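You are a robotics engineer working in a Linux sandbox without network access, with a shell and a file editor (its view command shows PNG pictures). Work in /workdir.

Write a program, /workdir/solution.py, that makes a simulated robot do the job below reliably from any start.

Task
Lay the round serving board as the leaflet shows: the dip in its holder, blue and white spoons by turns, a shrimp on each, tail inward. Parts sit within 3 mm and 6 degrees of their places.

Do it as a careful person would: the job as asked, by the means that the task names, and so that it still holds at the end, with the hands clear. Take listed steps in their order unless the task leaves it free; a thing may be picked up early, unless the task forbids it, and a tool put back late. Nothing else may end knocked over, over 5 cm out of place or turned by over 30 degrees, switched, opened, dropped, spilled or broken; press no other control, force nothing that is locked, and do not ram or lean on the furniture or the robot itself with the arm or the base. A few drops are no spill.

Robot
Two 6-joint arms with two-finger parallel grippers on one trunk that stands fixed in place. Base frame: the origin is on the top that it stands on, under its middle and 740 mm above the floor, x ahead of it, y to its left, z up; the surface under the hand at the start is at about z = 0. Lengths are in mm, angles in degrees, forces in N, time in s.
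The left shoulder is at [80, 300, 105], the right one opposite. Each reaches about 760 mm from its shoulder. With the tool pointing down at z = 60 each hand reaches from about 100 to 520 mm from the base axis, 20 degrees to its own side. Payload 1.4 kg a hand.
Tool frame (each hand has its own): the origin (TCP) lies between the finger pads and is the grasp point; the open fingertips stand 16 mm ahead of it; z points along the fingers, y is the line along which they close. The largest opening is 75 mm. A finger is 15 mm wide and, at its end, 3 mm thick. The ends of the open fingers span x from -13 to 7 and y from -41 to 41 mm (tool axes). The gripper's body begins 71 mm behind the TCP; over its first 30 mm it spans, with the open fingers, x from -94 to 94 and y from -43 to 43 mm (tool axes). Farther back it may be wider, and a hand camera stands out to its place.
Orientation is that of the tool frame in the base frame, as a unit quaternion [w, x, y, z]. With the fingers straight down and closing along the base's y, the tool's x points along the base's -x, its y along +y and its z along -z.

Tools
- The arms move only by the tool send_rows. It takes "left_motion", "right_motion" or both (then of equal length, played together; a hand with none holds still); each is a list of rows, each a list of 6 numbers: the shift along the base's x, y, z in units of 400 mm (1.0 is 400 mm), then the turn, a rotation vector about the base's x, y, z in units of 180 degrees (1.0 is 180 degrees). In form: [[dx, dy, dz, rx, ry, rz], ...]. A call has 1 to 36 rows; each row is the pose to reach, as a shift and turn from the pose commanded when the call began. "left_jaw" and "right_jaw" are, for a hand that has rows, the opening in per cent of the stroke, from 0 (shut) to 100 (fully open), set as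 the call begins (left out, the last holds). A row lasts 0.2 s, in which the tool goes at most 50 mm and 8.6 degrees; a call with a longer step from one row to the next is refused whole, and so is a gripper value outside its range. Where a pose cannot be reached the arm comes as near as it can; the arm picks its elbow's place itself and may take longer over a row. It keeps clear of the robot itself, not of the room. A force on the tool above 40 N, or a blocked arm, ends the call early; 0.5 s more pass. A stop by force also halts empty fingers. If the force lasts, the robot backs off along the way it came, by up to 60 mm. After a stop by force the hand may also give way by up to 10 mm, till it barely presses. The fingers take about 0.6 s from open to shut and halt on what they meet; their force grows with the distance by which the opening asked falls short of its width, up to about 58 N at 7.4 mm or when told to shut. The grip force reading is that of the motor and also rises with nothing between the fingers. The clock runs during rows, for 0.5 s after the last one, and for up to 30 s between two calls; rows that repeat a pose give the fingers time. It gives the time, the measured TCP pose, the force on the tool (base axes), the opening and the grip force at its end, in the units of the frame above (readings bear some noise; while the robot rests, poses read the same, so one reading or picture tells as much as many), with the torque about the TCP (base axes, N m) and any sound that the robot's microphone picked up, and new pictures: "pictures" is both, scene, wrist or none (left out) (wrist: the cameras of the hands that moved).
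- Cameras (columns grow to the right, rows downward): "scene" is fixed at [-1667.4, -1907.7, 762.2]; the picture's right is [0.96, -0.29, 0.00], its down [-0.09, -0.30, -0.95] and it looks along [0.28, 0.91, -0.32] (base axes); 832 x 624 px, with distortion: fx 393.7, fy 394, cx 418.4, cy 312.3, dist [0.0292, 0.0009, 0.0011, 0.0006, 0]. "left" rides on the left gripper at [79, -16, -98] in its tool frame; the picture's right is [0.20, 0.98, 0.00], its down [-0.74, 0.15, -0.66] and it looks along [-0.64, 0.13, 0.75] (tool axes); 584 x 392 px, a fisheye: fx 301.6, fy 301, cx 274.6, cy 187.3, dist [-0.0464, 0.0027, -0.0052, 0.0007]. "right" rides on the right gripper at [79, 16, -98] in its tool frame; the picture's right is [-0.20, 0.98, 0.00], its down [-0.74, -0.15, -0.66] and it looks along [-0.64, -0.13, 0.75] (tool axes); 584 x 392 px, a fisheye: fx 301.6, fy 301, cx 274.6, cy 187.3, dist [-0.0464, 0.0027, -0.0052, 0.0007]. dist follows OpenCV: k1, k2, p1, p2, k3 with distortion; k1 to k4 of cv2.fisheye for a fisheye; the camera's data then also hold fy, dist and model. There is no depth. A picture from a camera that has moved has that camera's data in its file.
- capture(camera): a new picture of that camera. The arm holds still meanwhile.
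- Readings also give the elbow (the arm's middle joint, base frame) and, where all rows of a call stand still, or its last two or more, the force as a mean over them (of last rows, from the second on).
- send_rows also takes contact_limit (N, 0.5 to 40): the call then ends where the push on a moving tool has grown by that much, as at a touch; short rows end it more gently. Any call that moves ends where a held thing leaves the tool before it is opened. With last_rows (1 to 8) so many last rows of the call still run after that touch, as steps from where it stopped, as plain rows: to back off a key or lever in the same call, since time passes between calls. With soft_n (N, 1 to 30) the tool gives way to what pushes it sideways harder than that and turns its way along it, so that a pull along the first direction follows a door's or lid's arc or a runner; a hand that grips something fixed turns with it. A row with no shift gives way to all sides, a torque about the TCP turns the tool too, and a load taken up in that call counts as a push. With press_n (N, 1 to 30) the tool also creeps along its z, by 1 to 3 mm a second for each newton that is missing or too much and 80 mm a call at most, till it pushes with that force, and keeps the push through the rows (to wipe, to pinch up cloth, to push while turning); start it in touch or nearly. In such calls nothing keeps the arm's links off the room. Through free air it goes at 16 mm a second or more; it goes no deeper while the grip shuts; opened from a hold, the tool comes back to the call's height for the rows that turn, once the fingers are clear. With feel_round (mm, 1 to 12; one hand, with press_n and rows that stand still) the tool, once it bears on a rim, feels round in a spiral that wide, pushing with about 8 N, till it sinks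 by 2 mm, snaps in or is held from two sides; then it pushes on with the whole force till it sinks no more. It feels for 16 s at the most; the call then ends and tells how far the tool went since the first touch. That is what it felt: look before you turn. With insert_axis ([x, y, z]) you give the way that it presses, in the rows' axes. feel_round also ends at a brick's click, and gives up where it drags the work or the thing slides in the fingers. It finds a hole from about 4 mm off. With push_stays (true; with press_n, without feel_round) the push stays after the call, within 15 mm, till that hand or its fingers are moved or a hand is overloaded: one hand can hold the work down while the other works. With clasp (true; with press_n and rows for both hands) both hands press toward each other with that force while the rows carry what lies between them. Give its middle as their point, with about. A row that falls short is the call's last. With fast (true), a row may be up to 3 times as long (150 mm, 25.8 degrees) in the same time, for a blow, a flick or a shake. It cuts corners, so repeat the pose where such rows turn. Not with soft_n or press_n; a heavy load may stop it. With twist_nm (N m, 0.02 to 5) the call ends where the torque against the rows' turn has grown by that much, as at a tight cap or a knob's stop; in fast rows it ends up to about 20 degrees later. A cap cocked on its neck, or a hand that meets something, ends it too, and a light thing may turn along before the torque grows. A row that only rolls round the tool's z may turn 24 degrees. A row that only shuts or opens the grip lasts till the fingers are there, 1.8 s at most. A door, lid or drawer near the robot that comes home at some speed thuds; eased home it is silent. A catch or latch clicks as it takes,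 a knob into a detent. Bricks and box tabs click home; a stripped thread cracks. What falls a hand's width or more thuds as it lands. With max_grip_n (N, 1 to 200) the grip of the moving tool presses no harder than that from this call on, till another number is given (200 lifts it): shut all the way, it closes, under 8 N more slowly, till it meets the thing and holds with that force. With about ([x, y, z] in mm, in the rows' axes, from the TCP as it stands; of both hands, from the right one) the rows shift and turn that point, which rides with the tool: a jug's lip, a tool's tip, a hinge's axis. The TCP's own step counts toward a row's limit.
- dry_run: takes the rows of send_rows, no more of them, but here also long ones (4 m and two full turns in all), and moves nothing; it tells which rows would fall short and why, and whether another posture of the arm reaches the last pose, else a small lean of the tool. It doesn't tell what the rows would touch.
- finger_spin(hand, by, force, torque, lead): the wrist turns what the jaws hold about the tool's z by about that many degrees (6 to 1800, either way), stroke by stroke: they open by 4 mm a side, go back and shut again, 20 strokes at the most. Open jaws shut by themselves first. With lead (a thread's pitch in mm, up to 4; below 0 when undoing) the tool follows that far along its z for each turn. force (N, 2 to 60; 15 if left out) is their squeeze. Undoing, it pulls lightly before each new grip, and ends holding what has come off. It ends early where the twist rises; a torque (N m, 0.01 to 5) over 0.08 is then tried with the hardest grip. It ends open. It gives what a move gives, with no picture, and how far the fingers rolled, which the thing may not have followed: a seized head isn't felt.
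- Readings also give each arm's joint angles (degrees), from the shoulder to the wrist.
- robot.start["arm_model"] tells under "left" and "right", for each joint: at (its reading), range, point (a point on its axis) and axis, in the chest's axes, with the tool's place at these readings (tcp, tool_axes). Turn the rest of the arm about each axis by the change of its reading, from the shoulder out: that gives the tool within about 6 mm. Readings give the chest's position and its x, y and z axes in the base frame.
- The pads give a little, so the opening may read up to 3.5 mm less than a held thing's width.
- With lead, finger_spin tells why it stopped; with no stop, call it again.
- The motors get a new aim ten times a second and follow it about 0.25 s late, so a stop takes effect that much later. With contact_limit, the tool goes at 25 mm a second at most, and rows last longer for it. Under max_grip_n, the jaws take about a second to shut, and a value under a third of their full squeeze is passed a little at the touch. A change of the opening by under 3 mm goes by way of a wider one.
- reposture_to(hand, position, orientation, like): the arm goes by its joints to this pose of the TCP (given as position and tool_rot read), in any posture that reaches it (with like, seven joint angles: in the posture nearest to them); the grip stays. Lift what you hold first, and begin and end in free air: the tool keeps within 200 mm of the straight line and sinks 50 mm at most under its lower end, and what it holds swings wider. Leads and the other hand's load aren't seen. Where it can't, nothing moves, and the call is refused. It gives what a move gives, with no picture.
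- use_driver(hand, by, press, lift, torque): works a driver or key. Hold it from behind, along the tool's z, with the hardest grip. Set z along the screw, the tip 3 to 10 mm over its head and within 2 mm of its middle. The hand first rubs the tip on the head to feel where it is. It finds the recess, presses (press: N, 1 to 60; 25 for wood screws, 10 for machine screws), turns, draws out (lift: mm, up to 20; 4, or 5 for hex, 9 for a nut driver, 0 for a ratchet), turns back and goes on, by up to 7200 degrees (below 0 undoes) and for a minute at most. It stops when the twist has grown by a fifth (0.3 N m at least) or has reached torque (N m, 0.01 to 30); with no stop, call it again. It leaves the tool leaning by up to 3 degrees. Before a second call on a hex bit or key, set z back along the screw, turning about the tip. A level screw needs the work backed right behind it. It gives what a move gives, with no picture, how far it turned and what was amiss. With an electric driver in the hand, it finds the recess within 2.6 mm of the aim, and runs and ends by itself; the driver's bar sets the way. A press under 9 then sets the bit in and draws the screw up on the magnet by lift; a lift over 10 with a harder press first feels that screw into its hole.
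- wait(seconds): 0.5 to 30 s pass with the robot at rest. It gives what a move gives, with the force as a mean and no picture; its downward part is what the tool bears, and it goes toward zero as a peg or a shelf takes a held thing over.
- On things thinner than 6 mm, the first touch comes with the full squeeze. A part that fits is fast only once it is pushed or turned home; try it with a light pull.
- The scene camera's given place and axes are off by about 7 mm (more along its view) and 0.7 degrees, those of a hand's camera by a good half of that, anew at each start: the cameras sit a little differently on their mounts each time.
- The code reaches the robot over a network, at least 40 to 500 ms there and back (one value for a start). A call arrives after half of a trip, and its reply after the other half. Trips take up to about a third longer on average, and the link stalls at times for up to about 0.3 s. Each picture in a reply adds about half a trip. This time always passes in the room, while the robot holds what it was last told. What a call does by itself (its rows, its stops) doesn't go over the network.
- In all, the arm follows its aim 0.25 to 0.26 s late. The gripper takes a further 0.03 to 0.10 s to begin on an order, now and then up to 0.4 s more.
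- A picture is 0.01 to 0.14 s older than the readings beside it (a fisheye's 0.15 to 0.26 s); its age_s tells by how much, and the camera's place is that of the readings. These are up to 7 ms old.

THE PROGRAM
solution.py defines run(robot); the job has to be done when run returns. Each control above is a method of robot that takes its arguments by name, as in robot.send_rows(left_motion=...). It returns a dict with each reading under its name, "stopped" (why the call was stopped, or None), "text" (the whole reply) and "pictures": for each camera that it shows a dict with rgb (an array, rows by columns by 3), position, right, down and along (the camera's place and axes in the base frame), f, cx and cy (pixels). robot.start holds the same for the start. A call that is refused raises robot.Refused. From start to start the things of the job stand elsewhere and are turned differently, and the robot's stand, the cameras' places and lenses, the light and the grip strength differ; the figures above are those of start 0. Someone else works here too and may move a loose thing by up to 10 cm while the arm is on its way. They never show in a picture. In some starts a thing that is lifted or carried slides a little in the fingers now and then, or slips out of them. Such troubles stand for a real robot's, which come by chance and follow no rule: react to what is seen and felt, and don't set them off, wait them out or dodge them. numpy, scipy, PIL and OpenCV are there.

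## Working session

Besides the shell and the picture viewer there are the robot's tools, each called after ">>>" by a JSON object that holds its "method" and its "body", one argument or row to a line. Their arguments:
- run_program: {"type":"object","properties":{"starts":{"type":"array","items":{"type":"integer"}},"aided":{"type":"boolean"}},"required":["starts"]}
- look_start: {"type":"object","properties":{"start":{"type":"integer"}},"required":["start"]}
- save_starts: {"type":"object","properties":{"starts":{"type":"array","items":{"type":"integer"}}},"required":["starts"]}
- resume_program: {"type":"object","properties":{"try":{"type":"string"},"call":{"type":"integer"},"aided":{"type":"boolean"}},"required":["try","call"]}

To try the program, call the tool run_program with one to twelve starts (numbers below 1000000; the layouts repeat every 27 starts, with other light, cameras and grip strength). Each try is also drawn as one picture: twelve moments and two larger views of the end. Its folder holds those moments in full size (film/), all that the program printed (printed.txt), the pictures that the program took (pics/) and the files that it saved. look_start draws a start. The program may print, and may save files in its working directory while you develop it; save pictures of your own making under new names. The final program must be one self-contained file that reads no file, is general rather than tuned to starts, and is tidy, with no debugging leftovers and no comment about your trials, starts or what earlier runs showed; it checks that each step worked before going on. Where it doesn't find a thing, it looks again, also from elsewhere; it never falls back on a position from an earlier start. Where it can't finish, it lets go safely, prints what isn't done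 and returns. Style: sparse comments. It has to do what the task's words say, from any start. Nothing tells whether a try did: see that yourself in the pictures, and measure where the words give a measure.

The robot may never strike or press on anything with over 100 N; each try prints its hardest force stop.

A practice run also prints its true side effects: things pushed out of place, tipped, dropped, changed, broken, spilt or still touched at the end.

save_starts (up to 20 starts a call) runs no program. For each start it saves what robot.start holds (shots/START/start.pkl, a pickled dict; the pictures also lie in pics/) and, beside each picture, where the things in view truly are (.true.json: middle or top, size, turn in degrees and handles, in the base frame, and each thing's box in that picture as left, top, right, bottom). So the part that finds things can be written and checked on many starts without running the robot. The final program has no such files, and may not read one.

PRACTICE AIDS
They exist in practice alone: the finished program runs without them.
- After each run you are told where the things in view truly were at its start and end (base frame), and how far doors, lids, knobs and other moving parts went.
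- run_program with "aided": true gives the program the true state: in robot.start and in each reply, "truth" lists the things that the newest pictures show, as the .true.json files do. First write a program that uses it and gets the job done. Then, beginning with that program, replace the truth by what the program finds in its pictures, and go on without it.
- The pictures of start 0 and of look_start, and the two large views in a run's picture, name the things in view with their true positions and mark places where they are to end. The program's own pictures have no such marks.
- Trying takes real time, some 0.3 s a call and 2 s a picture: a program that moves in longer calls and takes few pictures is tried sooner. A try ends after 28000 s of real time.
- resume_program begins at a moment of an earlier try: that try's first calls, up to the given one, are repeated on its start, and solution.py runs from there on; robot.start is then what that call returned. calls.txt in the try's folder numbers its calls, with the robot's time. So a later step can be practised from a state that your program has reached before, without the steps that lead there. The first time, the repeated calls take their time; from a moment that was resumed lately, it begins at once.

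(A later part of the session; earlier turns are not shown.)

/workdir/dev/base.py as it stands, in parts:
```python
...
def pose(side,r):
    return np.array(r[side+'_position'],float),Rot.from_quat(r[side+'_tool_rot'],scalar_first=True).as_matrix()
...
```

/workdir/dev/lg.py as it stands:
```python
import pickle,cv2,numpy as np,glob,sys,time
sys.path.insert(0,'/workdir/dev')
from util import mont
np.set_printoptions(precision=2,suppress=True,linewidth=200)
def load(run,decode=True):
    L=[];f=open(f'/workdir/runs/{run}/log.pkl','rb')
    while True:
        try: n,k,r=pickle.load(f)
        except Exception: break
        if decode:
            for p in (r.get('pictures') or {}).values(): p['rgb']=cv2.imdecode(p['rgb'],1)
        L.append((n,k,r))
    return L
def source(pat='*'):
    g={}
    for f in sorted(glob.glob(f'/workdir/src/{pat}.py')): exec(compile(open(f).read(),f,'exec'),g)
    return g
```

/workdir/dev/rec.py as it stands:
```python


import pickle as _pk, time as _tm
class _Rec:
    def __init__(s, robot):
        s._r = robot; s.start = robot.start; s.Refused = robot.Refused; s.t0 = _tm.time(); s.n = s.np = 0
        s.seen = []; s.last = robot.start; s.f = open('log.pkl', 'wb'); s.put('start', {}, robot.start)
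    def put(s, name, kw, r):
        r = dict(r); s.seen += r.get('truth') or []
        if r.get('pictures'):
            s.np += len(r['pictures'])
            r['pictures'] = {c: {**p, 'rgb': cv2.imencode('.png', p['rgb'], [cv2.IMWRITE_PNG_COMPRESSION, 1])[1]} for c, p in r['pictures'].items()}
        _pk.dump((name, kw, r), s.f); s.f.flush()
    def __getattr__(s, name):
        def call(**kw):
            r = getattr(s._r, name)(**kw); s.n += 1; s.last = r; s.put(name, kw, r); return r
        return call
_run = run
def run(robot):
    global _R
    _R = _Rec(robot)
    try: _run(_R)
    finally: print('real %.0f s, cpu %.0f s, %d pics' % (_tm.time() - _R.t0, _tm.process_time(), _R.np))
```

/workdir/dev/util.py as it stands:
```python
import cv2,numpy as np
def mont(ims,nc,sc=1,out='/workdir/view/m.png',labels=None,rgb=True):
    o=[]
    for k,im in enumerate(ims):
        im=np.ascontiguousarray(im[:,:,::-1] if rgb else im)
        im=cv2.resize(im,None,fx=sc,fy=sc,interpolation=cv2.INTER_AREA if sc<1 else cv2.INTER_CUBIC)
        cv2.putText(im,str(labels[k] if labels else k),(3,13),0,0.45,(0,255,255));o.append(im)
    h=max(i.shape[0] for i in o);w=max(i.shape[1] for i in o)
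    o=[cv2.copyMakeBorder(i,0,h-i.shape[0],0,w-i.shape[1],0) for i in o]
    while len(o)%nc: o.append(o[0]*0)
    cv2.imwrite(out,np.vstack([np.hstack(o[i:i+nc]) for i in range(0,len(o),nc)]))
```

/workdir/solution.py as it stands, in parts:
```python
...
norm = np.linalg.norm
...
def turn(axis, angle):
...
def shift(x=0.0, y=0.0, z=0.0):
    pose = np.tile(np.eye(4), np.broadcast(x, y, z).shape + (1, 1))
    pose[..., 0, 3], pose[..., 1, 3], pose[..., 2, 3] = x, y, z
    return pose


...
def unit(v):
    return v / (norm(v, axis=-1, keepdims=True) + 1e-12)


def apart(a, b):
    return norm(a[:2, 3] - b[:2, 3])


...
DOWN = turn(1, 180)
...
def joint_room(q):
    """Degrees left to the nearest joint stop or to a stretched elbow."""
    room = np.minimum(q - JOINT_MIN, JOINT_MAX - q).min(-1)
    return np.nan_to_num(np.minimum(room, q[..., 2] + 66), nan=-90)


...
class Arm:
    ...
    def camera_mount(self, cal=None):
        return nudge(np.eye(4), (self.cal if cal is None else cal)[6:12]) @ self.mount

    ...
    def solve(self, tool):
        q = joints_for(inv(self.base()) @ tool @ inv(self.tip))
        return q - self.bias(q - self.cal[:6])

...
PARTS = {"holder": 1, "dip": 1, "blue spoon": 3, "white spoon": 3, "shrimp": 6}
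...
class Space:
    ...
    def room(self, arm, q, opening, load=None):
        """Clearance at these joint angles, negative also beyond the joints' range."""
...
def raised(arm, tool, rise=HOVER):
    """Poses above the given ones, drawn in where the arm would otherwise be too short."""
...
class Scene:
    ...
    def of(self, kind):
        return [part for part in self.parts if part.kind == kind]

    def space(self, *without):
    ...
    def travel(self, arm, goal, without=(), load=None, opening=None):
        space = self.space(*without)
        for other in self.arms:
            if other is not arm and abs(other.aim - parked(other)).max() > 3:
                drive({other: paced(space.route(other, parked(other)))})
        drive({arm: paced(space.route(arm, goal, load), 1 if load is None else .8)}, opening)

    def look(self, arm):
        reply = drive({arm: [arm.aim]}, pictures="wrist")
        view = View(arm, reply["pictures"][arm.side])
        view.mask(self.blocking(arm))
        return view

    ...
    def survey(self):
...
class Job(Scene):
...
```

>>> {"method": "run_program", "body": {
  "starts": [3,6],
  "aided": true
}}

```text
start 3: the program crashed; ended at 346 s after 132 calls; force stops 0; side effects: none; picture: runs/014_start3/film.png
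truly, at the start (base frame, mm): round serving board middle [288.0, 236.0, 12.0], turned -95.0 degrees; blue tasting spoon middle [167.0, 519.0, 17.0], turned -105.0 degrees; baked kataifi shrimp middle [123.0, -50.0, 18.0], turned 12.0 degrees; white tasting spoon middle [162.0, 739.0, 17.0], turned 25.0 degrees; baked kataifi shrimp middle [162.0, -158.0, 18.0], turned 50.0 degrees; blue tasting spoon middle [263.0, 462.0, 17.0], turned 86.0 degrees; baked kataifi shrimp middle [239.0, -12.0, 18.0], turned -10.0 degrees; white tasting spoon middle [249.0, 600.0, 17.0], turned 88.0 degrees; baked kataifi shrimp middle [229.0, -121.0, 18.0], turned -62.0 degrees; blue tasting spoon middle [417.0, 478.0, 17.0], turned 113.0 degrees; baked kataifi shrimp middle [397.0, -77.0, 14.0], turned 123.0 degrees; white tasting spoon middle [343.0, 638.0, 17.0], turned -86.0 degrees; baked kataifi shrimp middle [505.0, -87.0, 14.0], turned 80.0 degrees; copper dip holder middle [579.0, 513.0, 14.0], turned -26.0 degrees; pepper dip cup middle [430.0, 50.0, 21.0], turned 1.0 degrees; leaflet middle [599.0, 230.0, 133.0], turned -90.0 degrees
truly, at the end (base frame, mm): round serving board middle [288.0, 236.0, 12.0], turned -95.0 degrees; blue tasting spoon middle [167.0, 519.0, 17.0], turned -105.0 degrees; baked kataifi shrimp middle [123.0, -50.0, 18.0], turned 12.0 degrees; white tasting spoon middle [162.0, 739.0, 17.0], turned 25.0 degrees; baked kataifi shrimp middle [162.0, -158.0, 18.0], turned 50.0 degrees; baked kataifi shrimp middle [239.0, -12.0, 18.0], turned -10.0 degrees; white tasting spoon middle [249.0, 600.0, 17.0], turned 88.0 degrees; baked kataifi shrimp middle [229.0, -121.0, 18.0], turned -62.0 degrees; blue tasting spoon middle [417.0, 478.0, 17.0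], turned 113.0 degrees; baked kataifi shrimp middle [397.0, -77.0, 14.0], turned 123.0 degrees; white tasting spoon middle [343.0, 638.0, 17.0], turned -86.0 degrees; baked kataifi shrimp middle [505.0, -87.0, 14.0], turned 80.0 degrees; copper dip holder middle [579.0, 513.0, 14.0], turned -26.0 degrees; pepper dip cup middle [430.0, 50.0, 21.0], turned 1.0 degrees; spacer sleeve middle [125.0, -530.0, 31.0], turned -90.0 degrees; spacer sleeve middle [85.0, -585.0, 31.0], turned -90.0 degrees
real 290 s, cpu 44 s, 79 pics
Traceback (most recent call last):
  File "solution.py", line 1504, in run
    try: _run(_R)
         ~~~~^^^^
  File "solution.py", line 1456, in run
    job.work()
    ~~~~~~~~^^
  File "solution.py", line 1445, in work
    self.fetch(part, arm, grip, opening)
    ~~~~~~~~~~^^^^^^^^^^^^^^^^^^^^^^^^^^
  File "solution.py", line 1302, in fetch
    view = self.locate(part, (8, 4, 2))
  File "solution.py", line 1289, in locate
    raise Trouble(f"the {part.kind} is not where it was")
<run_path>.Trouble: the holder is not where it was

start 6: the program crashed; ended at 591 s after 213 calls; force stops 0; side effects: pm barrel tipped; pm barrel was pushed out of place; picture: runs/014_start6/film.png
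truly, at the start (base frame, mm): round serving board middle [327.0, -269.0, 12.0], turned -100.0 degrees; blue tasting spoon middle [65.0, -137.0, 17.0], turned -141.0 degrees; baked kataifi shrimp middle [144.0, -519.0, 18.0], turned -87.0 degrees; white tasting spoon middle [149.0, -4.0, 17.0], turned 144.0 degrees; baked kataifi shrimp middle [142.0, -615.0, 18.0], turned -96.0 degrees; blue tasting spoon middle [294.0, -14.0, 17.0], turned -102.0 degrees; baked kataifi shrimp middle [204.0, -522.0, 18.0], turned -98.0 degrees; white tasting spoon middle [216.0, 144.0, 17.0], turned -79.0 degrees; baked kataifi shrimp middle [198.0, -618.0, 18.0], turned -89.0 degrees; blue tasting spoon middle [391.0, -22.0, 17.0], turned 94.0 degrees; baked kataifi shrimp middle [262.0, -594.0, 18.0], turned 104.0 degrees; white tasting spoon middle [358.0, 133.0, 17.0], turned 107.0 degrees; baked kataifi shrimp middle [372.0, -757.0, 14.0], turned 17.0 degrees; copper dip holder middle [463.0, -47.0, 14.0], turned -89.0 degrees; pepper dip cup middle [428.0, -549.0, 21.0], turned -12.0 degrees; brass crank middle [367.0, 438.0, 17.0], turned -78.0 degrees
truly, at the end (base frame, mm): round serving board middle [327.0, -269.0, 12.0], turned -100.0 degrees; blue tasting spoon middle [65.0, -137.0, 17.0], turned -141.0 degrees; baked kataifi shrimp middle [144.0, -519.0, 18.0], turned -87.0 degrees; white tasting spoon middle [149.0, -4.0, 17.0], turned 144.0 degrees; baked kataifi shrimp middle [142.0, -615.0, 18.0], turned -96.0 degrees; blue tasting spoon middle [294.0, -14.0, 17.0], turned -102.0 degrees; baked kataifi shrimp middle [204.0, -522.0, 18.0], turned -98.0 degrees; white tasting spoon middle [216.0, 144.0, 17.0], turned -79.0 degrees; baked kataifi shrimp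 middle [198.0, -618.0, 18.0], turned -89.0 degrees; blue tasting spoon middle [391.0, -22.0, 17.0], turned 94.0 degrees; baked kataifi shrimp middle [262.0, -594.0, 18.0], turned 104.0 degrees; white tasting spoon middle [358.0, 133.0, 17.0], turned 107.0 degrees; baked kataifi shrimp middle [372.0, -757.0, 14.0], turned 17.0 degrees; copper dip holder middle [327.0, -270.0, 31.0], turned -58.0 degrees; pepper dip cup middle [428.0, -549.0, 21.0], turned -12.0 degrees; flanged mill foot middle [290.0, 710.0, 26.0], turned -90.0 degrees
real 509 s, cpu 106 s, 118 pics
Traceback (most recent call last):
  File "solution.py", line 1504, in run
    try: _run(_R)
         ~~~~^^^^
  File "solution.py", line 1456, in run
    job.work()
    ~~~~~~~~^^
  File "solution.py", line 1444, in work
    part, self.seat, arm, grip, opening = self.plan(kind)
                                          ~~~~~~~~~^^^^^^
  File "solution.py", line 1225, in plan
    costs = self.transfers(kind, parts, seats)
  File "solution.py", line 1214, in transfers
    return take[:, None] + [self.efforts(kind, self.goal(kind, seat), WIDTH[kind] + 8) for seat in seats]
           ~~~~~~~~~~~~~~^~~~~~~~~~~~~~~~~~~~~~~~~~~~~~~~~~~~~~~~~~~~~~~~~~~~~~~~~~~~~~~~~~~~~~~~~~~~~~~~
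ValueError: operands could not be broadcast together with shapes (0,1) (1,2,11)
```

```bash
cd /workdir/runs && cut -c1-230 014_start3/notes.txt | sed -n '1,3p;19,40p'; echo; cut -c1-250 014_start6/notes.txt | sed -n '1,3p;19,75p'
```

```text
[45 99s] survey 38 views [(array([520., 236.]), 0.53)]
[45 99s] left [ 0.1  0.4 -0.2 -1.4 -0.6 -1.4  0.4  0.3  0.7 -0.  -0.   0.   0.4  1.3 -3.3  0.1 -1.  -0.  -0.2  0.8 -0.2 -0. ]
[45 99s] right [-0.   0.7 -0.5 -1.1  0.1  0.5  0.2  0.2  0.7 -0.1 -0.2  0.2 -0.4 -1.3 -3.1 -0.4 -0.9 -0.4 -0.4  0.7 -0.5 -0. ]
[45 99s] plan holder [585.6 513.7  -0. ] seat 0 [3.7 inf]
[45 99s]  fetch left [-30.   0. -40.] [ 28.2  57.9 -43.8  54.1 -32.3  52.8]
[48 139s]  locate 0.78 [ 4.3 -1.8  0.1 -0.   0.   0. ] est-true [10.9 -1.1  1.8] yaw 0.0 tilt 0.1/0 z [0.0, 28.0]
[50 142s]  locate 0.62 [ 1.6 -1.   0.2  0.1  0.   0. ] est-true [12.6 -2.1  2. ] yaw 0.0 tilt 0.1/0 z [0.0, 28.0]
[50 142s]   miss 25 [ 2.9 -3.5  1.9 -0.1 -0.3 -0.2]
[52 144s]  locate 0.56 [-0.5  1.8  0.1  0.  -0.  -0. ] est-true [12.1 -0.3  2.2] yaw 0.0 tilt 0.1/0 z [0.0, 28.0]
[52 144s]   miss 25 [ 0.6  0.6  2.6  0.5  0.1 -0. ]
[54 147s]  locate 0.39 [-0.1 -1.  -0.1 -0.  -0.   0. ] est-true [12.  -1.3  2.1] yaw 0.0 tilt 0.1/0 z [0.0, 28.0]
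[54 147s] TROUBLE the holder is not where it was
[59 164s] plan holder [586.9 511.9   0. ] seat 0 [3.9 inf]
[59 164s]  fetch left [-30.   0. -40.] [ 28.   57.9 -43.7  53.9 -32.3  52.5]
[61 171s]  locate 0.77 [ 3.5 -0.2  0.1 -0.   0.  -0. ] est-true [11.4 -1.4  1.8] yaw 0.0 tilt 0.0/0 z [0.0, 28.0]
[63 174s]  locate 0.6 [ 1.9 -1.   0.1  0.1 -0.  -0. ] est-true [13.2 -2.4  2. ] yaw 0.0 tilt 0.1/0 z [0.0, 28.0]
[63 174s]   miss 25 [ 4.2 -4.1 -2.4 -0.2  0.1 -0.4]
[65 176s]  locate 0.62 [-1.1  2.6  0.1  0.1 -0.   0. ] est-true [12.1  0.2  2.1] yaw 0.0 tilt 0.2/0 z [0.0, 28.0]
[65 176s]   miss 25 [ 1.2  1.5  1.3  0.5  0.5 -0.1]
[67 178s]  locate 0.29 [0. 0. 0. 0. 0. 0.] est-true [12.1  0.2  2.1] yaw 0.0 tilt 0.2/0 z [0.0, 28.0]
[67 178s] TROUBLE the holder is not where it was
[72 196s] plan holder [586.3 513.3   0. ] seat 0 [3.8 inf]
[72 196s]  fetch left [-30.   0. -40.] [ 28.2  58.  -43.9  54.1 -32.3  52.7]
[75 206s]  locate 0.7 [ 4.5 -2.6  0.1 -0.   0.  -0. ] est-true [11.7 -2.3  1.8] yaw 0.0 tilt 0.0/0 z [0.0, 28.0]
[77 209s]  locate 0.61 [ 2.2 -0.1  0.2  0.1 -0.1 -0. ] est-true [13.9 -2.4  2. ] yaw 0.0 tilt 0.1/0 z [0.0, 28.0]

[49 148s] survey 40 views [(array([ 532., -292.]), 0.68), (array([456., 720.]), 0.54)]
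[49 148s] left [-0.5  0.4 -0.5 -2.4  1.7  2.7  0.   0.   0.7 -0.1 -0.3  0.3  1.7 -1.5  0.9  0.2 -0.3 -0.4 -0.6  0.1 -0.3  0. ]
[49 148s] right [-0.2  0.8 -0.2 -2.5 -0.7  1.7  0.6  0.5  0.7 -0.3 -0.   0.  -1.6  1.6 -2.5  0.  -1.2 -0.3 -0.4  1.1 -0.6 -0. ]
[49 148s] plan holder [475.2 -46.3  -0.1] seat 0 [inf 1.6]
[49 148s]  fetch right [ 30.   0. -16.] [ 31.3  46.4 -27.6  58.1   1.   -0.5]
[52 164s]  locate 0.82 [ 2.1 -0.1  0.1  0.  -0.   0. ] est-true [14.3  0.6  1.7] yaw 0.0 tilt 0.0/0 z [0.0, 28.0]
[54 167s]  locate 0.82 [ 0.7  0.6  0.1  0.  -0.  -0. ] est-true [15.   1.2  1.8] yaw 0.0 tilt 0.1/0 z [0.0, 28.0]
[54 167s]   miss 25 [ 1.7  0.7  0.3 -0.2 -0.1  0.1]
[56 170s]  locate 0.75 [ 0.5  1.5  0.1  0.  -0.1  0. ] est-true [15.5  2.7  2. ] yaw 0.0 tilt 0.1/0 z [0.0, 28.0]
[56 170s]   miss 0 [ 2.6  1.7  1.   0.1 -0.5 -0. ]
[58 172s]  locate 0.84 [-0.5 -0.8  0.1  0.  -0.1 -0. ] est-true [15.   1.9  2.1] yaw 0.0 tilt 0.1/0 z [0.0, 28.0]
[58 172s]   miss 0 [-0.6 -0.8  1.3 -0.2  0.  -0. ]
[60 176s]  closed 56.4 0.84 [-1.  -0.3  1.4 -0.  -0.1 -0. ] est-true [14.6  1.3  2.2] yaw 0.0 tilt 0.4/0 z [0.0, 28.0]
[62 180s]  gauge 56.4 0.71 [ 0.  -0.1  0.2  1.3 -0.2 -0. ] est-true [14.   1.9  2.2] yaw 0.0 tilt 1.1/1 z [55.0, 84.0]
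[62 180s]  deliver 0 [ 336.9 -268.4   19.9] [ 6.5  0.1 33.4 44.2 -3.6 14.1]
[64 184s]  gauge 56.4 0.7 [-0.2  0.3 -0.2  0.5  0.6  0. ] est-true [ 9.3  8.2 -0.1] yaw 0.0 tilt 1.1/1 z [77.0, 106.0] 0.89 [ 0.6  0.4 -0.2 -0.1 -0.2  0. ]
[66 187s]  gauge 56.4 0.41 [-0.3  0.8 -0.7  2.5 -0.2  0. ] est-true [9.9 9.2 0.1] yaw 0.0 tilt 2.1/0 z [27.0, 56.0] 0.9 [ 0.6  0.2  0.1 -0.1 -0.3 -0.1]
[66 187s]   miss [ 3.4 -0.3 -5.3 -2.1 -0.1  0. ]
[68 189s]  gauge 56.4 0.6 [-0.3  0.5 -0.8 -0.4 -1.8 -0. ] est-true [ 9.   9.4 -0.4] yaw 0.0 tilt 2.5/1 z [26.0, 55.0] 0.9 [-0.1  0.4 -0.   0.  -0.4  0. ]
[68 189s]   miss [ 0.2  0.2 -3.9  0.8  2.  -0. ]
[70 192s]  gauge 56.4 0.31 [-0.4  0.9 -0.8  3.2 -0.5  0. ] est-true [ 9.7  9.2 -1.1] yaw 0.0 tilt 2.9/0 z [22.0, 51.0] 0.9 [ 0.2 -0.4 -0.  -0.1 -0.4 -0. ]
[70 192s]   miss [-0.5 -0.6 -0.2 -2.9  0.2  0. ]
[72 194s]  gauge 56.4 0.36 [-0.1  0.2  0.1  0.3  0.2  0. ] est-true [ 9.7  9.1 -0.9] yaw 0.0 tilt 3.0/1 z [22.0, 51.0] 0.9 [ 0.1  0.1  0.1 -0.1 -0.4 -0. ]
[72 194s]   miss [-0.3 -0.5 -0.3 -3.1 -0.   0. ]
[76 200s]  set [-3.7  1.   0.3  0.1  0.1  0. ] est-true [4.8 6.5 4.5] yaw 0.0 tilt 0.0/0 z [17.0, 45.0]
[84 218s] inspect holder 0 0.92 [-1.8  0.5 -2.8  0.1  1.8  0. ] est-true [7.6 6.8 1.9] yaw 0.0 tilt 1.8/0 z [17.0, 45.0]
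[84 218s] plan holder [ 335.7 -268.7   17.1] seat 0 [inf 1.7]
[84 218s]  fetch right [60.  0. -8.] [  7.4   8.3  24.7  54.1   2.5 -15.2]
[86 223s]  locate 0.88 [-0.8 -0.   0.  -0.  -0.   0. ] est-true [7.  6.3 1.9] yaw 0.0 tilt 1.8/0 z [17.0, 45.0]
[88 226s]  locate 0.9 [ 0.9  0.3  0.  -0.  -0.   0. ] est-true [7.5 7.  1.9] yaw 0.0 tilt 1.7/0 z [17.0, 45.0]
[88 226s]   miss 25 [ 2.6 -0.   0.6  0.2 -0.2 -0.1]
[90 229s]  locate 0.92 [ 0.3  0.1  0.   0.  -0.  -0. ] est-true [7.7 7.3 1.9] yaw 0.0 tilt 1.7/0 z [17.0, 45.0]
[90 229s]   miss 0 [ 1.9  0.   0.4  0.2 -0.2 -0.1]
[92 232s]  closed 56.4 0.76 [ 0.4  1.9  0.5  0.2  0.2 -0.1] est-true [7. 8. 2.] yaw 0.0 tilt 1.9/0 z [17.0, 45.0]
[94 236s]  gauge 56.4 0.95 [ 0.   0.   0.2  0.1 -0.4  0. ] est-true [7.4 6.9 1.9] yaw 0.0 tilt 1.9/0 z [74.0, 103.0]
[94 236s]  deliver 0 [ 337.6 -268.5   20. ] [  7.1   6.4  26.2  52.7   2.4 -14.7]
[96 238s]  gauge 56.4 0.95 [-0.1  0.1  0.2 -0.2  0.3  0. ] est-true [7.4 6.9 2.3] yaw 0.0 tilt 1.4/1 z [77.0, 106.0] 0.9 [-0.2  0.2 -0.5  0.  -0.1  0. ]
[98 241s]  gauge 56.4 0.69 [-0.1 -0.1  0.1 -1.4 -1.7  0. ] est-true [6.6 6.9 2.3] yaw 0.0 tilt 2.2/2 z [25.0, 55.0] 0.78 [ 0.6  0.2  0.1 -0.  -0.3 -0. ]
[98 241s]   miss [ 2.   0.1 -6.5  1.5  1.3  0. ]
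[100 244s]  gauge 56.4 0.68 [ 0.1 -0.2  0.3  0.3 -0.2  0. ] est-true [7.3 6.9 2.1] yaw 0.0 tilt 0.3/1 z [21.0, 51.0] 0.81 [ 0.   0.1 -0.1 -0.  -0.3  0. ]
[100 244s]   miss [ 0.9  0.1 -2.5 -0.2 -0.6 -0. ]
[102 246s]  gauge 56.4 0.72 [-0.1 -0.   0.1  0.6  0.7  0. ] est-true [7.6 7.  2.6] yaw 0.0 tilt 1.7/1 z [18.0, 47.0] 0.84 [ 0.1 -0.2  0.  -0.  -0.3 -0. ]
[102 246s]   miss [ 1.1  0.   1.2 -0.4 -2.  -0. ]
[104 249s]  gauge 56.4 0.6 [-0.2 -0.1  0.   0.4  1.3  0. ] est-true [7.6 7.3 2.4] yaw 0.0 tilt 2.1/1 z [18.0, 47.0] 0.79 [-0.3  0.   0.  -0.  -0.2  0. ]
[104 249s]   miss [-0.2 -0.1  1.3 -0.2 -2.3 -0. ]
[108 254s]  set [-1.2 -0.   0.4 -0.   0.2  0. ] est-true [5.9 6.  4.7] yaw 0.0 tilt 0.0/0 z [17.0, 45.0]
[116 273s] inspect holder 0 0.96 [ 1.2  0.6 -2.8  1.4  0.2 -0. ] est-true [7.4 7.8 2. ] yaw 0.0 tilt 1.4/0 z [17.0, 45.0]
[116 273s] plan holder [ 338.5 -267.3   17.2] seat 0 [inf 1.7]
[116 273s]  fetch right [-15.   0.  -8.] [ 2.5  6.9 26.2 56.2 -4.7 54.7]
[118 281s]  locate 0.87 [ 0.2  0.6 -0.  -0.   0.   0. ] est-true [7.2 8.4 2. ] yaw 0.0 tilt 1.4/0 z [17.0, 45.0]
[120 284s]  locate 0.95 [ 0.3 -0.5  0.  -0.  -0.   0. ] est-true [7.7 8.2 2. ] yaw 0.0 tilt 1.4/0 z [17.0, 45.0]
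[120 284s]   miss 25 [ 1.1 -1.3 -0.1  0.  -0.2 -0.1]
[122 287s]  locate 0.9 [ 0.3  0.4 -0.   0.  -0.   0. ] est-true [7.7 8.7 2. ] yaw 0.0 tilt 1.4/0 z [17.0, 45.0]
[122 287s]   miss 0 [ 0.7 -0.8  0.4  0.  -0.1 -0.1]
[124 290s]  closed 56.4 0.82 [ 1.1  0.2  0.5  0.3 -0.  -0.2] est-true [6.9 8.3 2. ] yaw 0.0 tilt 1.5/0 z [17.0, 45.0]
[126 294s]  gauge 56.4 0.96 [ 0.1  0.1  0.1 -0.2 -0.1 -0. ] est-true [6.4 8.  1.7] yaw 0.0 tilt 1.7/1 z [74.0, 103.0]
[126 294s]  deliver 0 [ 337.5 -268.2   20. ] [  7.2   6.5  26.1  52.6   2.4 -14.7]
[128 298s]  gauge 56.4 0.96 [-0.1  0.1  0.1  0.1 -0.1 -0. ] est-true [ 8.4 -5.2  1.8] yaw 0.0 tilt 1.1/0 z [75.0, 104.0] 0.88 [ 0.1 -0.4 -0.2  0.  -0.2 -0. ]
[130 302s] TROUBLE stopped in row 1 (right hand): the held thing left the tool; the commanded pose is now the measured one
[131 304s]  deliver 0 [ 337.5 -268.6   19.8] [  7.1   6.4  26.4  52.4   2.4 -14.8]
```

```bash
cd /workdir/runs && cut -c1-200 014_start6/notes.txt | sed -n '76,200p' | grep -v miss | head -30; cd ../dev; cat > pv.py <<'EOF'
from lg import *
ims=[];C={}
for a in sys.argv[3:]:
    run,idx=a.split(':');L=C[run]=C.get(run) or load(run,False)
    for i in idx.split(','):
        for p in L[int(i)][2]['pictures'].values():
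            im=cv2.imdecode(p['rgb'],1);cv2.putText(im,a.split(':')[0]+':'+i,(5,385),0,.6,(255,255,0),1);ims.append(im)
mont(ims,int(sys.argv[1]),float(sys.argv[2]))
EOF
python pv.py 3 .9 014_start3:50,54 014_start6:60,66,70,104
```

```text
[133 306s] TROUBLE the holder is not in the fingers
```

View /workdir/view/m.png

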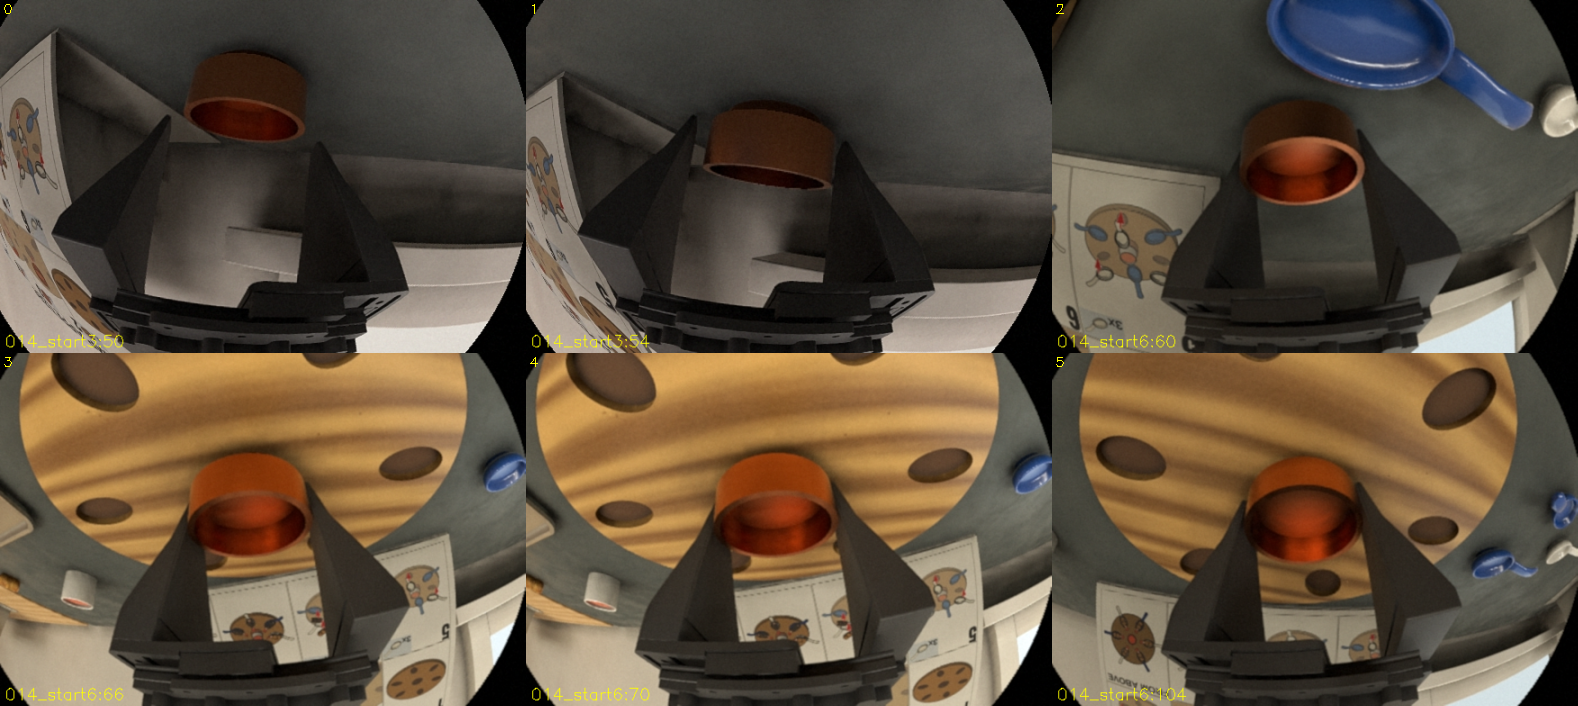

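```bash
cd /workdir/dev && sed -i 's/COUNT/PARTS/g' v4.py && python - <<'EOF'
import json,glob
T=json.load(open(glob.glob('/workdir/shots/0/pics/*left*.true.json')[0]))['things']
for t in T[:4]+T[-3:]: print({k:v for k,v in t.items() if k!='box'})
EOF
cat > ex9.py <<'EOF'
def run(robot):
    S=Job(robot);S.survey();rng=np.random.default_rng(1)
    for kind in PARTS:
        t,arm=min(itertools.product(S.of(kind),S.arms),key=lambda p:abs(apart(p[0].pose,p[1].foot)-340))
        sp=S.space();yaw,pitch,roll,z,dx,dy=rng.uniform((0,-42,-25,0,-15,-15),(360,40,25,40,15,15),(3000,6)).T
        tools=shift(*t.pose[:2,3],58)@shift(dx,dy,z)@turn(2,yaw)@turn(1,pitch)@turn(0,roll)@DOWN@shift(25)
        q=arm.solve(tools);up=arm.solve(raised(arm,tools,40));ok=(joint_room(q)>6)&(joint_room(up)>6);q=q[ok];tools=tools[ok];ok=sp.room(arm,q,75)>14;q=q[ok];tools=tools[ok]
        d=unit((tools@arm.camera_mount())[:,:3,3]-t.middle);ch=[0]
        for _ in range(13): ch.append(norm(d[:,None]-d[ch],axis=2).min(1).argmax())
        for k in sorted(ch,key=lambda k:q[k,5]):
            with contextlib.suppress(Trouble): S.travel(arm,q[k]);S.look(arm)
EOF
cd .. && cat src/[1-8]0*.py dev/ex9.py dev/notes.py dev/rec.py > solution.py
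```

```text
{'name': 'round serving board', 'centre': [237.0, -57.0, 12.0], 'size': [270.0, 270.0, 23.0], 'yaw': -82.0, 'tilt': 0, 'foot_top_z': [0.0, 23.0]}
{'name': 'blue tasting spoon', 'centre': [164.0, 173.0, 17.0], 'size': [118.0, 44.0, 34.0], 'yaw': 151.0, 'tilt': 0, 'foot_top_z': [0.0, 34.0]}
{'name': 'baked kataifi shrimp', 'centre': [216.0, -312.0, 18.0], 'size': [73.0, 27.0, 29.0], 'yaw': -82.0, 'tilt': 0, 'foot_top_z': [4.0, 33.0]}
{'name': 'white tasting spoon', 'centre': [185.0, 345.0, 17.0], 'size': [118.0, 44.0, 34.0], 'yaw': -95.0, 'tilt': 0, 'foot_top_z': [0.0, 34.0]}
{'name': 'copper dip holder', 'centre': [445.0, 160.0, 14.0], 'size': [57.0, 57.0, 28.0], 'yaw': -90.0, 'tilt': 0, 'foot_top_z': [0.0, 28.0]}
{'name': 'pepper dip cup', 'centre': [436.0, -187.0, 21.0], 'size': [48.0, 48.0, 41.0], 'yaw': -168.0, 'tilt': 0, 'foot_top_z': [0.0, 41.0]}
{'name': 'aluminium oven tray', 'centre': [278.0, -358.0, 6.0], 'size': [215.0, 200.0, 12.0], 'yaw': -87.0, 'tilt': 0, 'foot_top_z': [0.0, 12.0]}
```

>>> {"method": "run_program", "body": {
  "starts": [0,10,31,38],
  "aided": true
}}

```text
start 0: the program ran to its end; ended at 385 s after 190 calls; force stops 0; side effects: none; picture: runs/015_start0/film.png
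truly, at the start (base frame, mm): round serving board middle [237.0, -57.0, 12.0], turned -82.0 degrees; blue tasting spoon middle [164.0, 173.0, 17.0], turned 151.0 degrees; baked kataifi shrimp middle [216.0, -312.0, 18.0], turned -82.0 degrees; white tasting spoon middle [185.0, 345.0, 17.0], turned -95.0 degrees; baked kataifi shrimp middle [223.0, -408.0, 18.0], turned -91.0 degrees; blue tasting spoon middle [293.0, 178.0, 17.0], turned 81.0 degrees; baked kataifi shrimp middle [324.0, -337.0, 18.0], turned -175.0 degrees; white tasting spoon middle [275.0, 347.0, 17.0], turned 74.0 degrees; baked kataifi shrimp middle [305.0, -608.0, 14.0], turned 46.0 degrees; blue tasting spoon middle [370.0, 199.0, 17.0], turned 94.0 degrees; baked kataifi shrimp middle [463.0, -434.0, 14.0], turned 117.0 degrees; white tasting spoon middle [474.0, 331.0, 17.0], turned 179.0 degrees; baked kataifi shrimp middle [339.0, -402.0, 18.0], turned -90.0 degrees; copper dip holder middle [445.0, 160.0, 14.0], turned -90.0 degrees; pepper dip cup middle [436.0, -187.0, 21.0], turned -168.0 degrees; aluminium oven tray middle [278.0, -358.0, 6.0], turned -87.0 degrees
truly, at the end (base frame, mm): round serving board middle [237.0, -57.0, 12.0], turned -82.0 degrees; blue tasting spoon middle [164.0, 173.0, 17.0], turned 151.0 degrees; baked kataifi shrimp middle [216.0, -312.0, 18.0], turned -82.0 degrees; white tasting spoon middle [185.0, 345.0, 17.0], turned -95.0 degrees; baked kataifi shrimp middle [223.0, -408.0, 18.0], turned -91.0 degrees; blue tasting spoon middle [293.0, 178.0, 17.0], turned 81.0 degrees; baked kataifi shrimp middle [324.0, -337.0, 18.0], turned -175.0 degrees; white tasting spoon middle [275.0, 347.0, 17.0], turned 74.0 degrees; baked kataifi shrimp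 middle [305.0, -608.0, 14.0], turned 46.0 degrees; blue tasting spoon middle [370.0, 199.0, 17.0], turned 94.0 degrees; baked kataifi shrimp middle [463.0, -434.0, 14.0], turned 117.0 degrees; white tasting spoon middle [474.0, 331.0, 17.0], turned 179.0 degrees; baked kataifi shrimp middle [339.0, -402.0, 18.0], turned -90.0 degrees; copper dip holder middle [445.0, 160.0, 14.0], turned -90.0 degrees; pepper dip cup middle [436.0, -187.0, 21.0], turned -168.0 degrees; aluminium oven tray middle [278.0, -358.0, 6.0], turned -87.0 degrees
real 371 s, cpu 36 s, 111 pics

start 10: the program ran to its end; ended at 444 s after 189 calls; force stops 0; side effects: none; picture: runs/015_start10/film.png
truly, at the start (base frame, mm): round serving board middle [292.0, 20.0, 12.0], turned 60.0 degrees; blue tasting spoon middle [202.0, 303.0, 17.0], turned 82.0 degrees; baked kataifi shrimp middle [211.0, -239.0, 18.0], turned -86.0 degrees; white tasting spoon middle [181.0, 539.0, 17.0], turned 164.0 degrees; baked kataifi shrimp middle [212.0, -335.0, 18.0], turned -95.0 degrees; blue tasting spoon middle [281.0, 305.0, 17.0], turned 94.0 degrees; baked kataifi shrimp middle [285.0, -230.0, 18.0], turned -124.0 degrees; white tasting spoon middle [302.0, 451.0, 17.0], turned 83.0 degrees; baked kataifi shrimp middle [268.0, -336.0, 18.0], turned -88.0 degrees; blue tasting spoon middle [361.0, 302.0, 17.0], turned 93.0 degrees; baked kataifi shrimp middle [428.0, -304.0, 14.0], turned 87.0 degrees; white tasting spoon middle [423.0, 478.0, 17.0], turned -6.0 degrees; baked kataifi shrimp middle [411.0, -431.0, 14.0], turned -15.0 degrees; copper dip holder middle [493.0, 347.0, 14.0], turned -66.0 degrees; pepper dip cup middle [531.0, -249.0, 21.0], turned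 74.0 degrees; aluminium oven tray middle [270.0, -288.0, 6.0], turned -91.0 degrees
truly, at the end (base frame, mm): round serving board middle [292.0, 20.0, 12.0], turned 60.0 degrees; blue tasting spoon middle [202.0, 303.0, 17.0], turned 82.0 degrees; baked kataifi shrimp middle [211.0, -239.0, 18.0], turned -86.0 degrees; white tasting spoon middle [181.0, 539.0, 17.0], turned 164.0 degrees; baked kataifi shrimp middle [212.0, -335.0, 18.0], turned -95.0 degrees; blue tasting spoon middle [281.0, 305.0, 17.0], turned 94.0 degrees; baked kataifi shrimp middle [285.0, -230.0, 18.0], turned -124.0 degrees; white tasting spoon middle [302.0, 451.0, 17.0], turned 83.0 degrees; baked kataifi shrimp middle [268.0, -336.0, 18.0], turned -88.0 degrees; blue tasting spoon middle [361.0, 302.0, 17.0], turned 93.0 degrees; baked kataifi shrimp middle [428.0, -304.0, 14.0], turned 87.0 degrees; white tasting spoon middle [423.0, 478.0, 17.0], turned -6.0 degrees; baked kataifi shrimp middle [411.0, -431.0, 14.0], turned -15.0 degrees; copper dip holder middle [548.0, 340.0, 14.0], turned -64.0 degrees; pepper dip cup middle [531.0, -249.0, 21.0], turned 74.0 degrees; aluminium oven tray middle [270.0, -288.0, 6.0], turned -91.0 degrees
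real 386 s, cpu 33 s, 111 pics

start 31: the program ran to its end; ended at 428 s after 195 calls; force stops 0; side effects: none; picture: runs/015_start31/film.png
truly, at the start (base frame, mm): round serving board middle [264.0, -376.0, 12.0], turned -93.0 degrees; blue tasting spoon middle [95.0, -127.0, 17.0], turned -34.0 degrees; baked kataifi shrimp middle [250.0, -588.0, 18.0], turned -92.0 degrees; white tasting spoon middle [207.0, 23.0, 17.0], turned 91.0 degrees; baked kataifi shrimp middle [80.0, -775.0, 14.0], turned 121.0 degrees; blue tasting spoon middle [263.0, -123.0, 17.0], turned -89.0 degrees; baked kataifi shrimp middle [291.0, -659.0, 18.0], turned -129.0 degrees; white tasting spoon middle [318.0, 81.0, 17.0], turned 72.0 degrees; baked kataifi shrimp middle [211.0, -710.0, 18.0], turned -32.0 degrees; blue tasting spoon middle [356.0, -125.0, 17.0], turned 81.0 degrees; baked kataifi shrimp middle [338.0, -690.0, 18.0], turned -121.0 degrees; white tasting spoon middle [451.0, 67.0, 17.0], turned -34.0 degrees; baked kataifi shrimp middle [269.0, -798.0, 18.0], turned 145.0 degrees; copper dip holder middle [474.0, -77.0, 14.0], turned 75.0 degrees; pepper dip cup middle [473.0, -642.0, 21.0], turned -145.0 degrees; brass crank middle [367.0, 338.0, 17.0], turned -78.0 degrees
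truly, at the end (base frame, mm): round serving board middle [264.0, -376.0, 12.0], turned -93.0 degrees; blue tasting spoon middle [95.0, -127.0, 17.0], turned -34.0 degrees; baked kataifi shrimp middle [250.0, -588.0, 18.0], turned -92.0 degrees; white tasting spoon middle [207.0, 23.0, 17.0], turned 91.0 degrees; baked kataifi shrimp middle [80.0, -775.0, 14.0], turned 121.0 degrees; blue tasting spoon middle [218.0, -152.0, 17.0], turned -95.0 degrees; baked kataifi shrimp middle [291.0, -659.0, 18.0], turned -129.0 degrees; white tasting spoon middle [318.0, 81.0, 17.0], turned 72.0 degrees; baked kataifi shrimp middle [211.0, -710.0, 18.0], turned -32.0 degrees; blue tasting spoon middle [356.0, -125.0, 17.0], turned 81.0 degrees; baked kataifi shrimp middle [338.0, -690.0, 18.0], turned -121.0 degrees; white tasting spoon middle [451.0, 67.0, 17.0], turned -34.0 degrees; baked kataifi shrimp middle [269.0, -798.0, 18.0], turned 145.0 degrees; copper dip holder middle [474.0, -77.0, 14.0], turned 75.0 degrees; pepper dip cup middle [471.0, -641.0, 21.0], turned -144.0 degrees; aluminium oven tray middle [263.0, -699.0, 6.0], turned -123.0 degrees
real 405 s, cpu 50 s, 115 pics

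start 38: the program ran to its end; ended at 368 s after 188 calls; force stops 0; side effects: none; picture: runs/015_start38/film.png
truly, at the start (base frame, mm): round serving board middle [264.0, -362.0, 12.0], turned -86.0 degrees; blue tasting spoon middle [96.0, -136.0, 17.0], turned 56.0 degrees; baked kataifi shrimp middle [102.0, -602.0, 18.0], turned -14.0 degrees; white tasting spoon middle [152.0, 33.0, 17.0], turned 14.0 degrees; baked kataifi shrimp middle [133.0, -756.0, 18.0], turned -23.0 degrees; blue tasting spoon middle [260.0, -125.0, 17.0], turned -113.0 degrees; baked kataifi shrimp middle [222.0, -618.0, 18.0], turned 32.0 degrees; white tasting spoon middle [261.0, 56.0, 17.0], turned 92.0 degrees; baked kataifi shrimp middle [202.0, -715.0, 18.0], turned -79.0 degrees; blue tasting spoon middle [391.0, -122.0, 17.0], turned 96.0 degrees; baked kataifi shrimp middle [419.0, -702.0, 14.0], turned 83.0 degrees; white tasting spoon middle [374.0, 89.0, 17.0], turned -10.0 degrees; baked kataifi shrimp middle [321.0, -753.0, 14.0], turned 23.0 degrees; copper dip holder middle [474.0, -77.0, 14.0], turned 32.0 degrees; pepper dip cup middle [404.0, -571.0, 21.0], turned 28.0 degrees; brass crank middle [367.0, 338.0, 17.0], turned -78.0 degrees
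truly, at the end (base frame, mm): round serving board middle [264.0, -362.0, 12.0], turned -86.0 degrees; blue tasting spoon middle [96.0, -136.0, 17.0], turned 56.0 degrees; baked kataifi shrimp middle [102.0, -602.0, 18.0], turned -14.0 degrees; white tasting spoon middle [152.0, 33.0, 17.0], turned 14.0 degrees; baked kataifi shrimp middle [133.0, -756.0, 18.0], turned -23.0 degrees; blue tasting spoon middle [260.0, -125.0, 17.0], turned -113.0 degrees; baked kataifi shrimp middle [222.0, -618.0, 18.0], turned 32.0 degrees; white tasting spoon middle [261.0, 56.0, 17.0], turned 92.0 degrees; baked kataifi shrimp middle [202.0, -715.0, 18.0], turned -79.0 degrees; blue tasting spoon middle [391.0, -122.0, 17.0], turned 96.0 degrees; baked kataifi shrimp middle [419.0, -702.0, 14.0], turned 83.0 degrees; white tasting spoon middle [374.0, 89.0, 17.0], turned -10.0 degrees; baked kataifi shrimp middle [321.0, -753.0, 14.0], turned 23.0 degrees; copper dip holder middle [474.0, -77.0, 14.0], turned 32.0 degrees; pepper dip cup middle [404.0, -571.0, 21.0], turned 28.0 degrees; aluminium oven tray middle [196.0, -668.0, 6.0], turned -82.0 degrees
real 345 s, cpu 32 s, 111 pics
```

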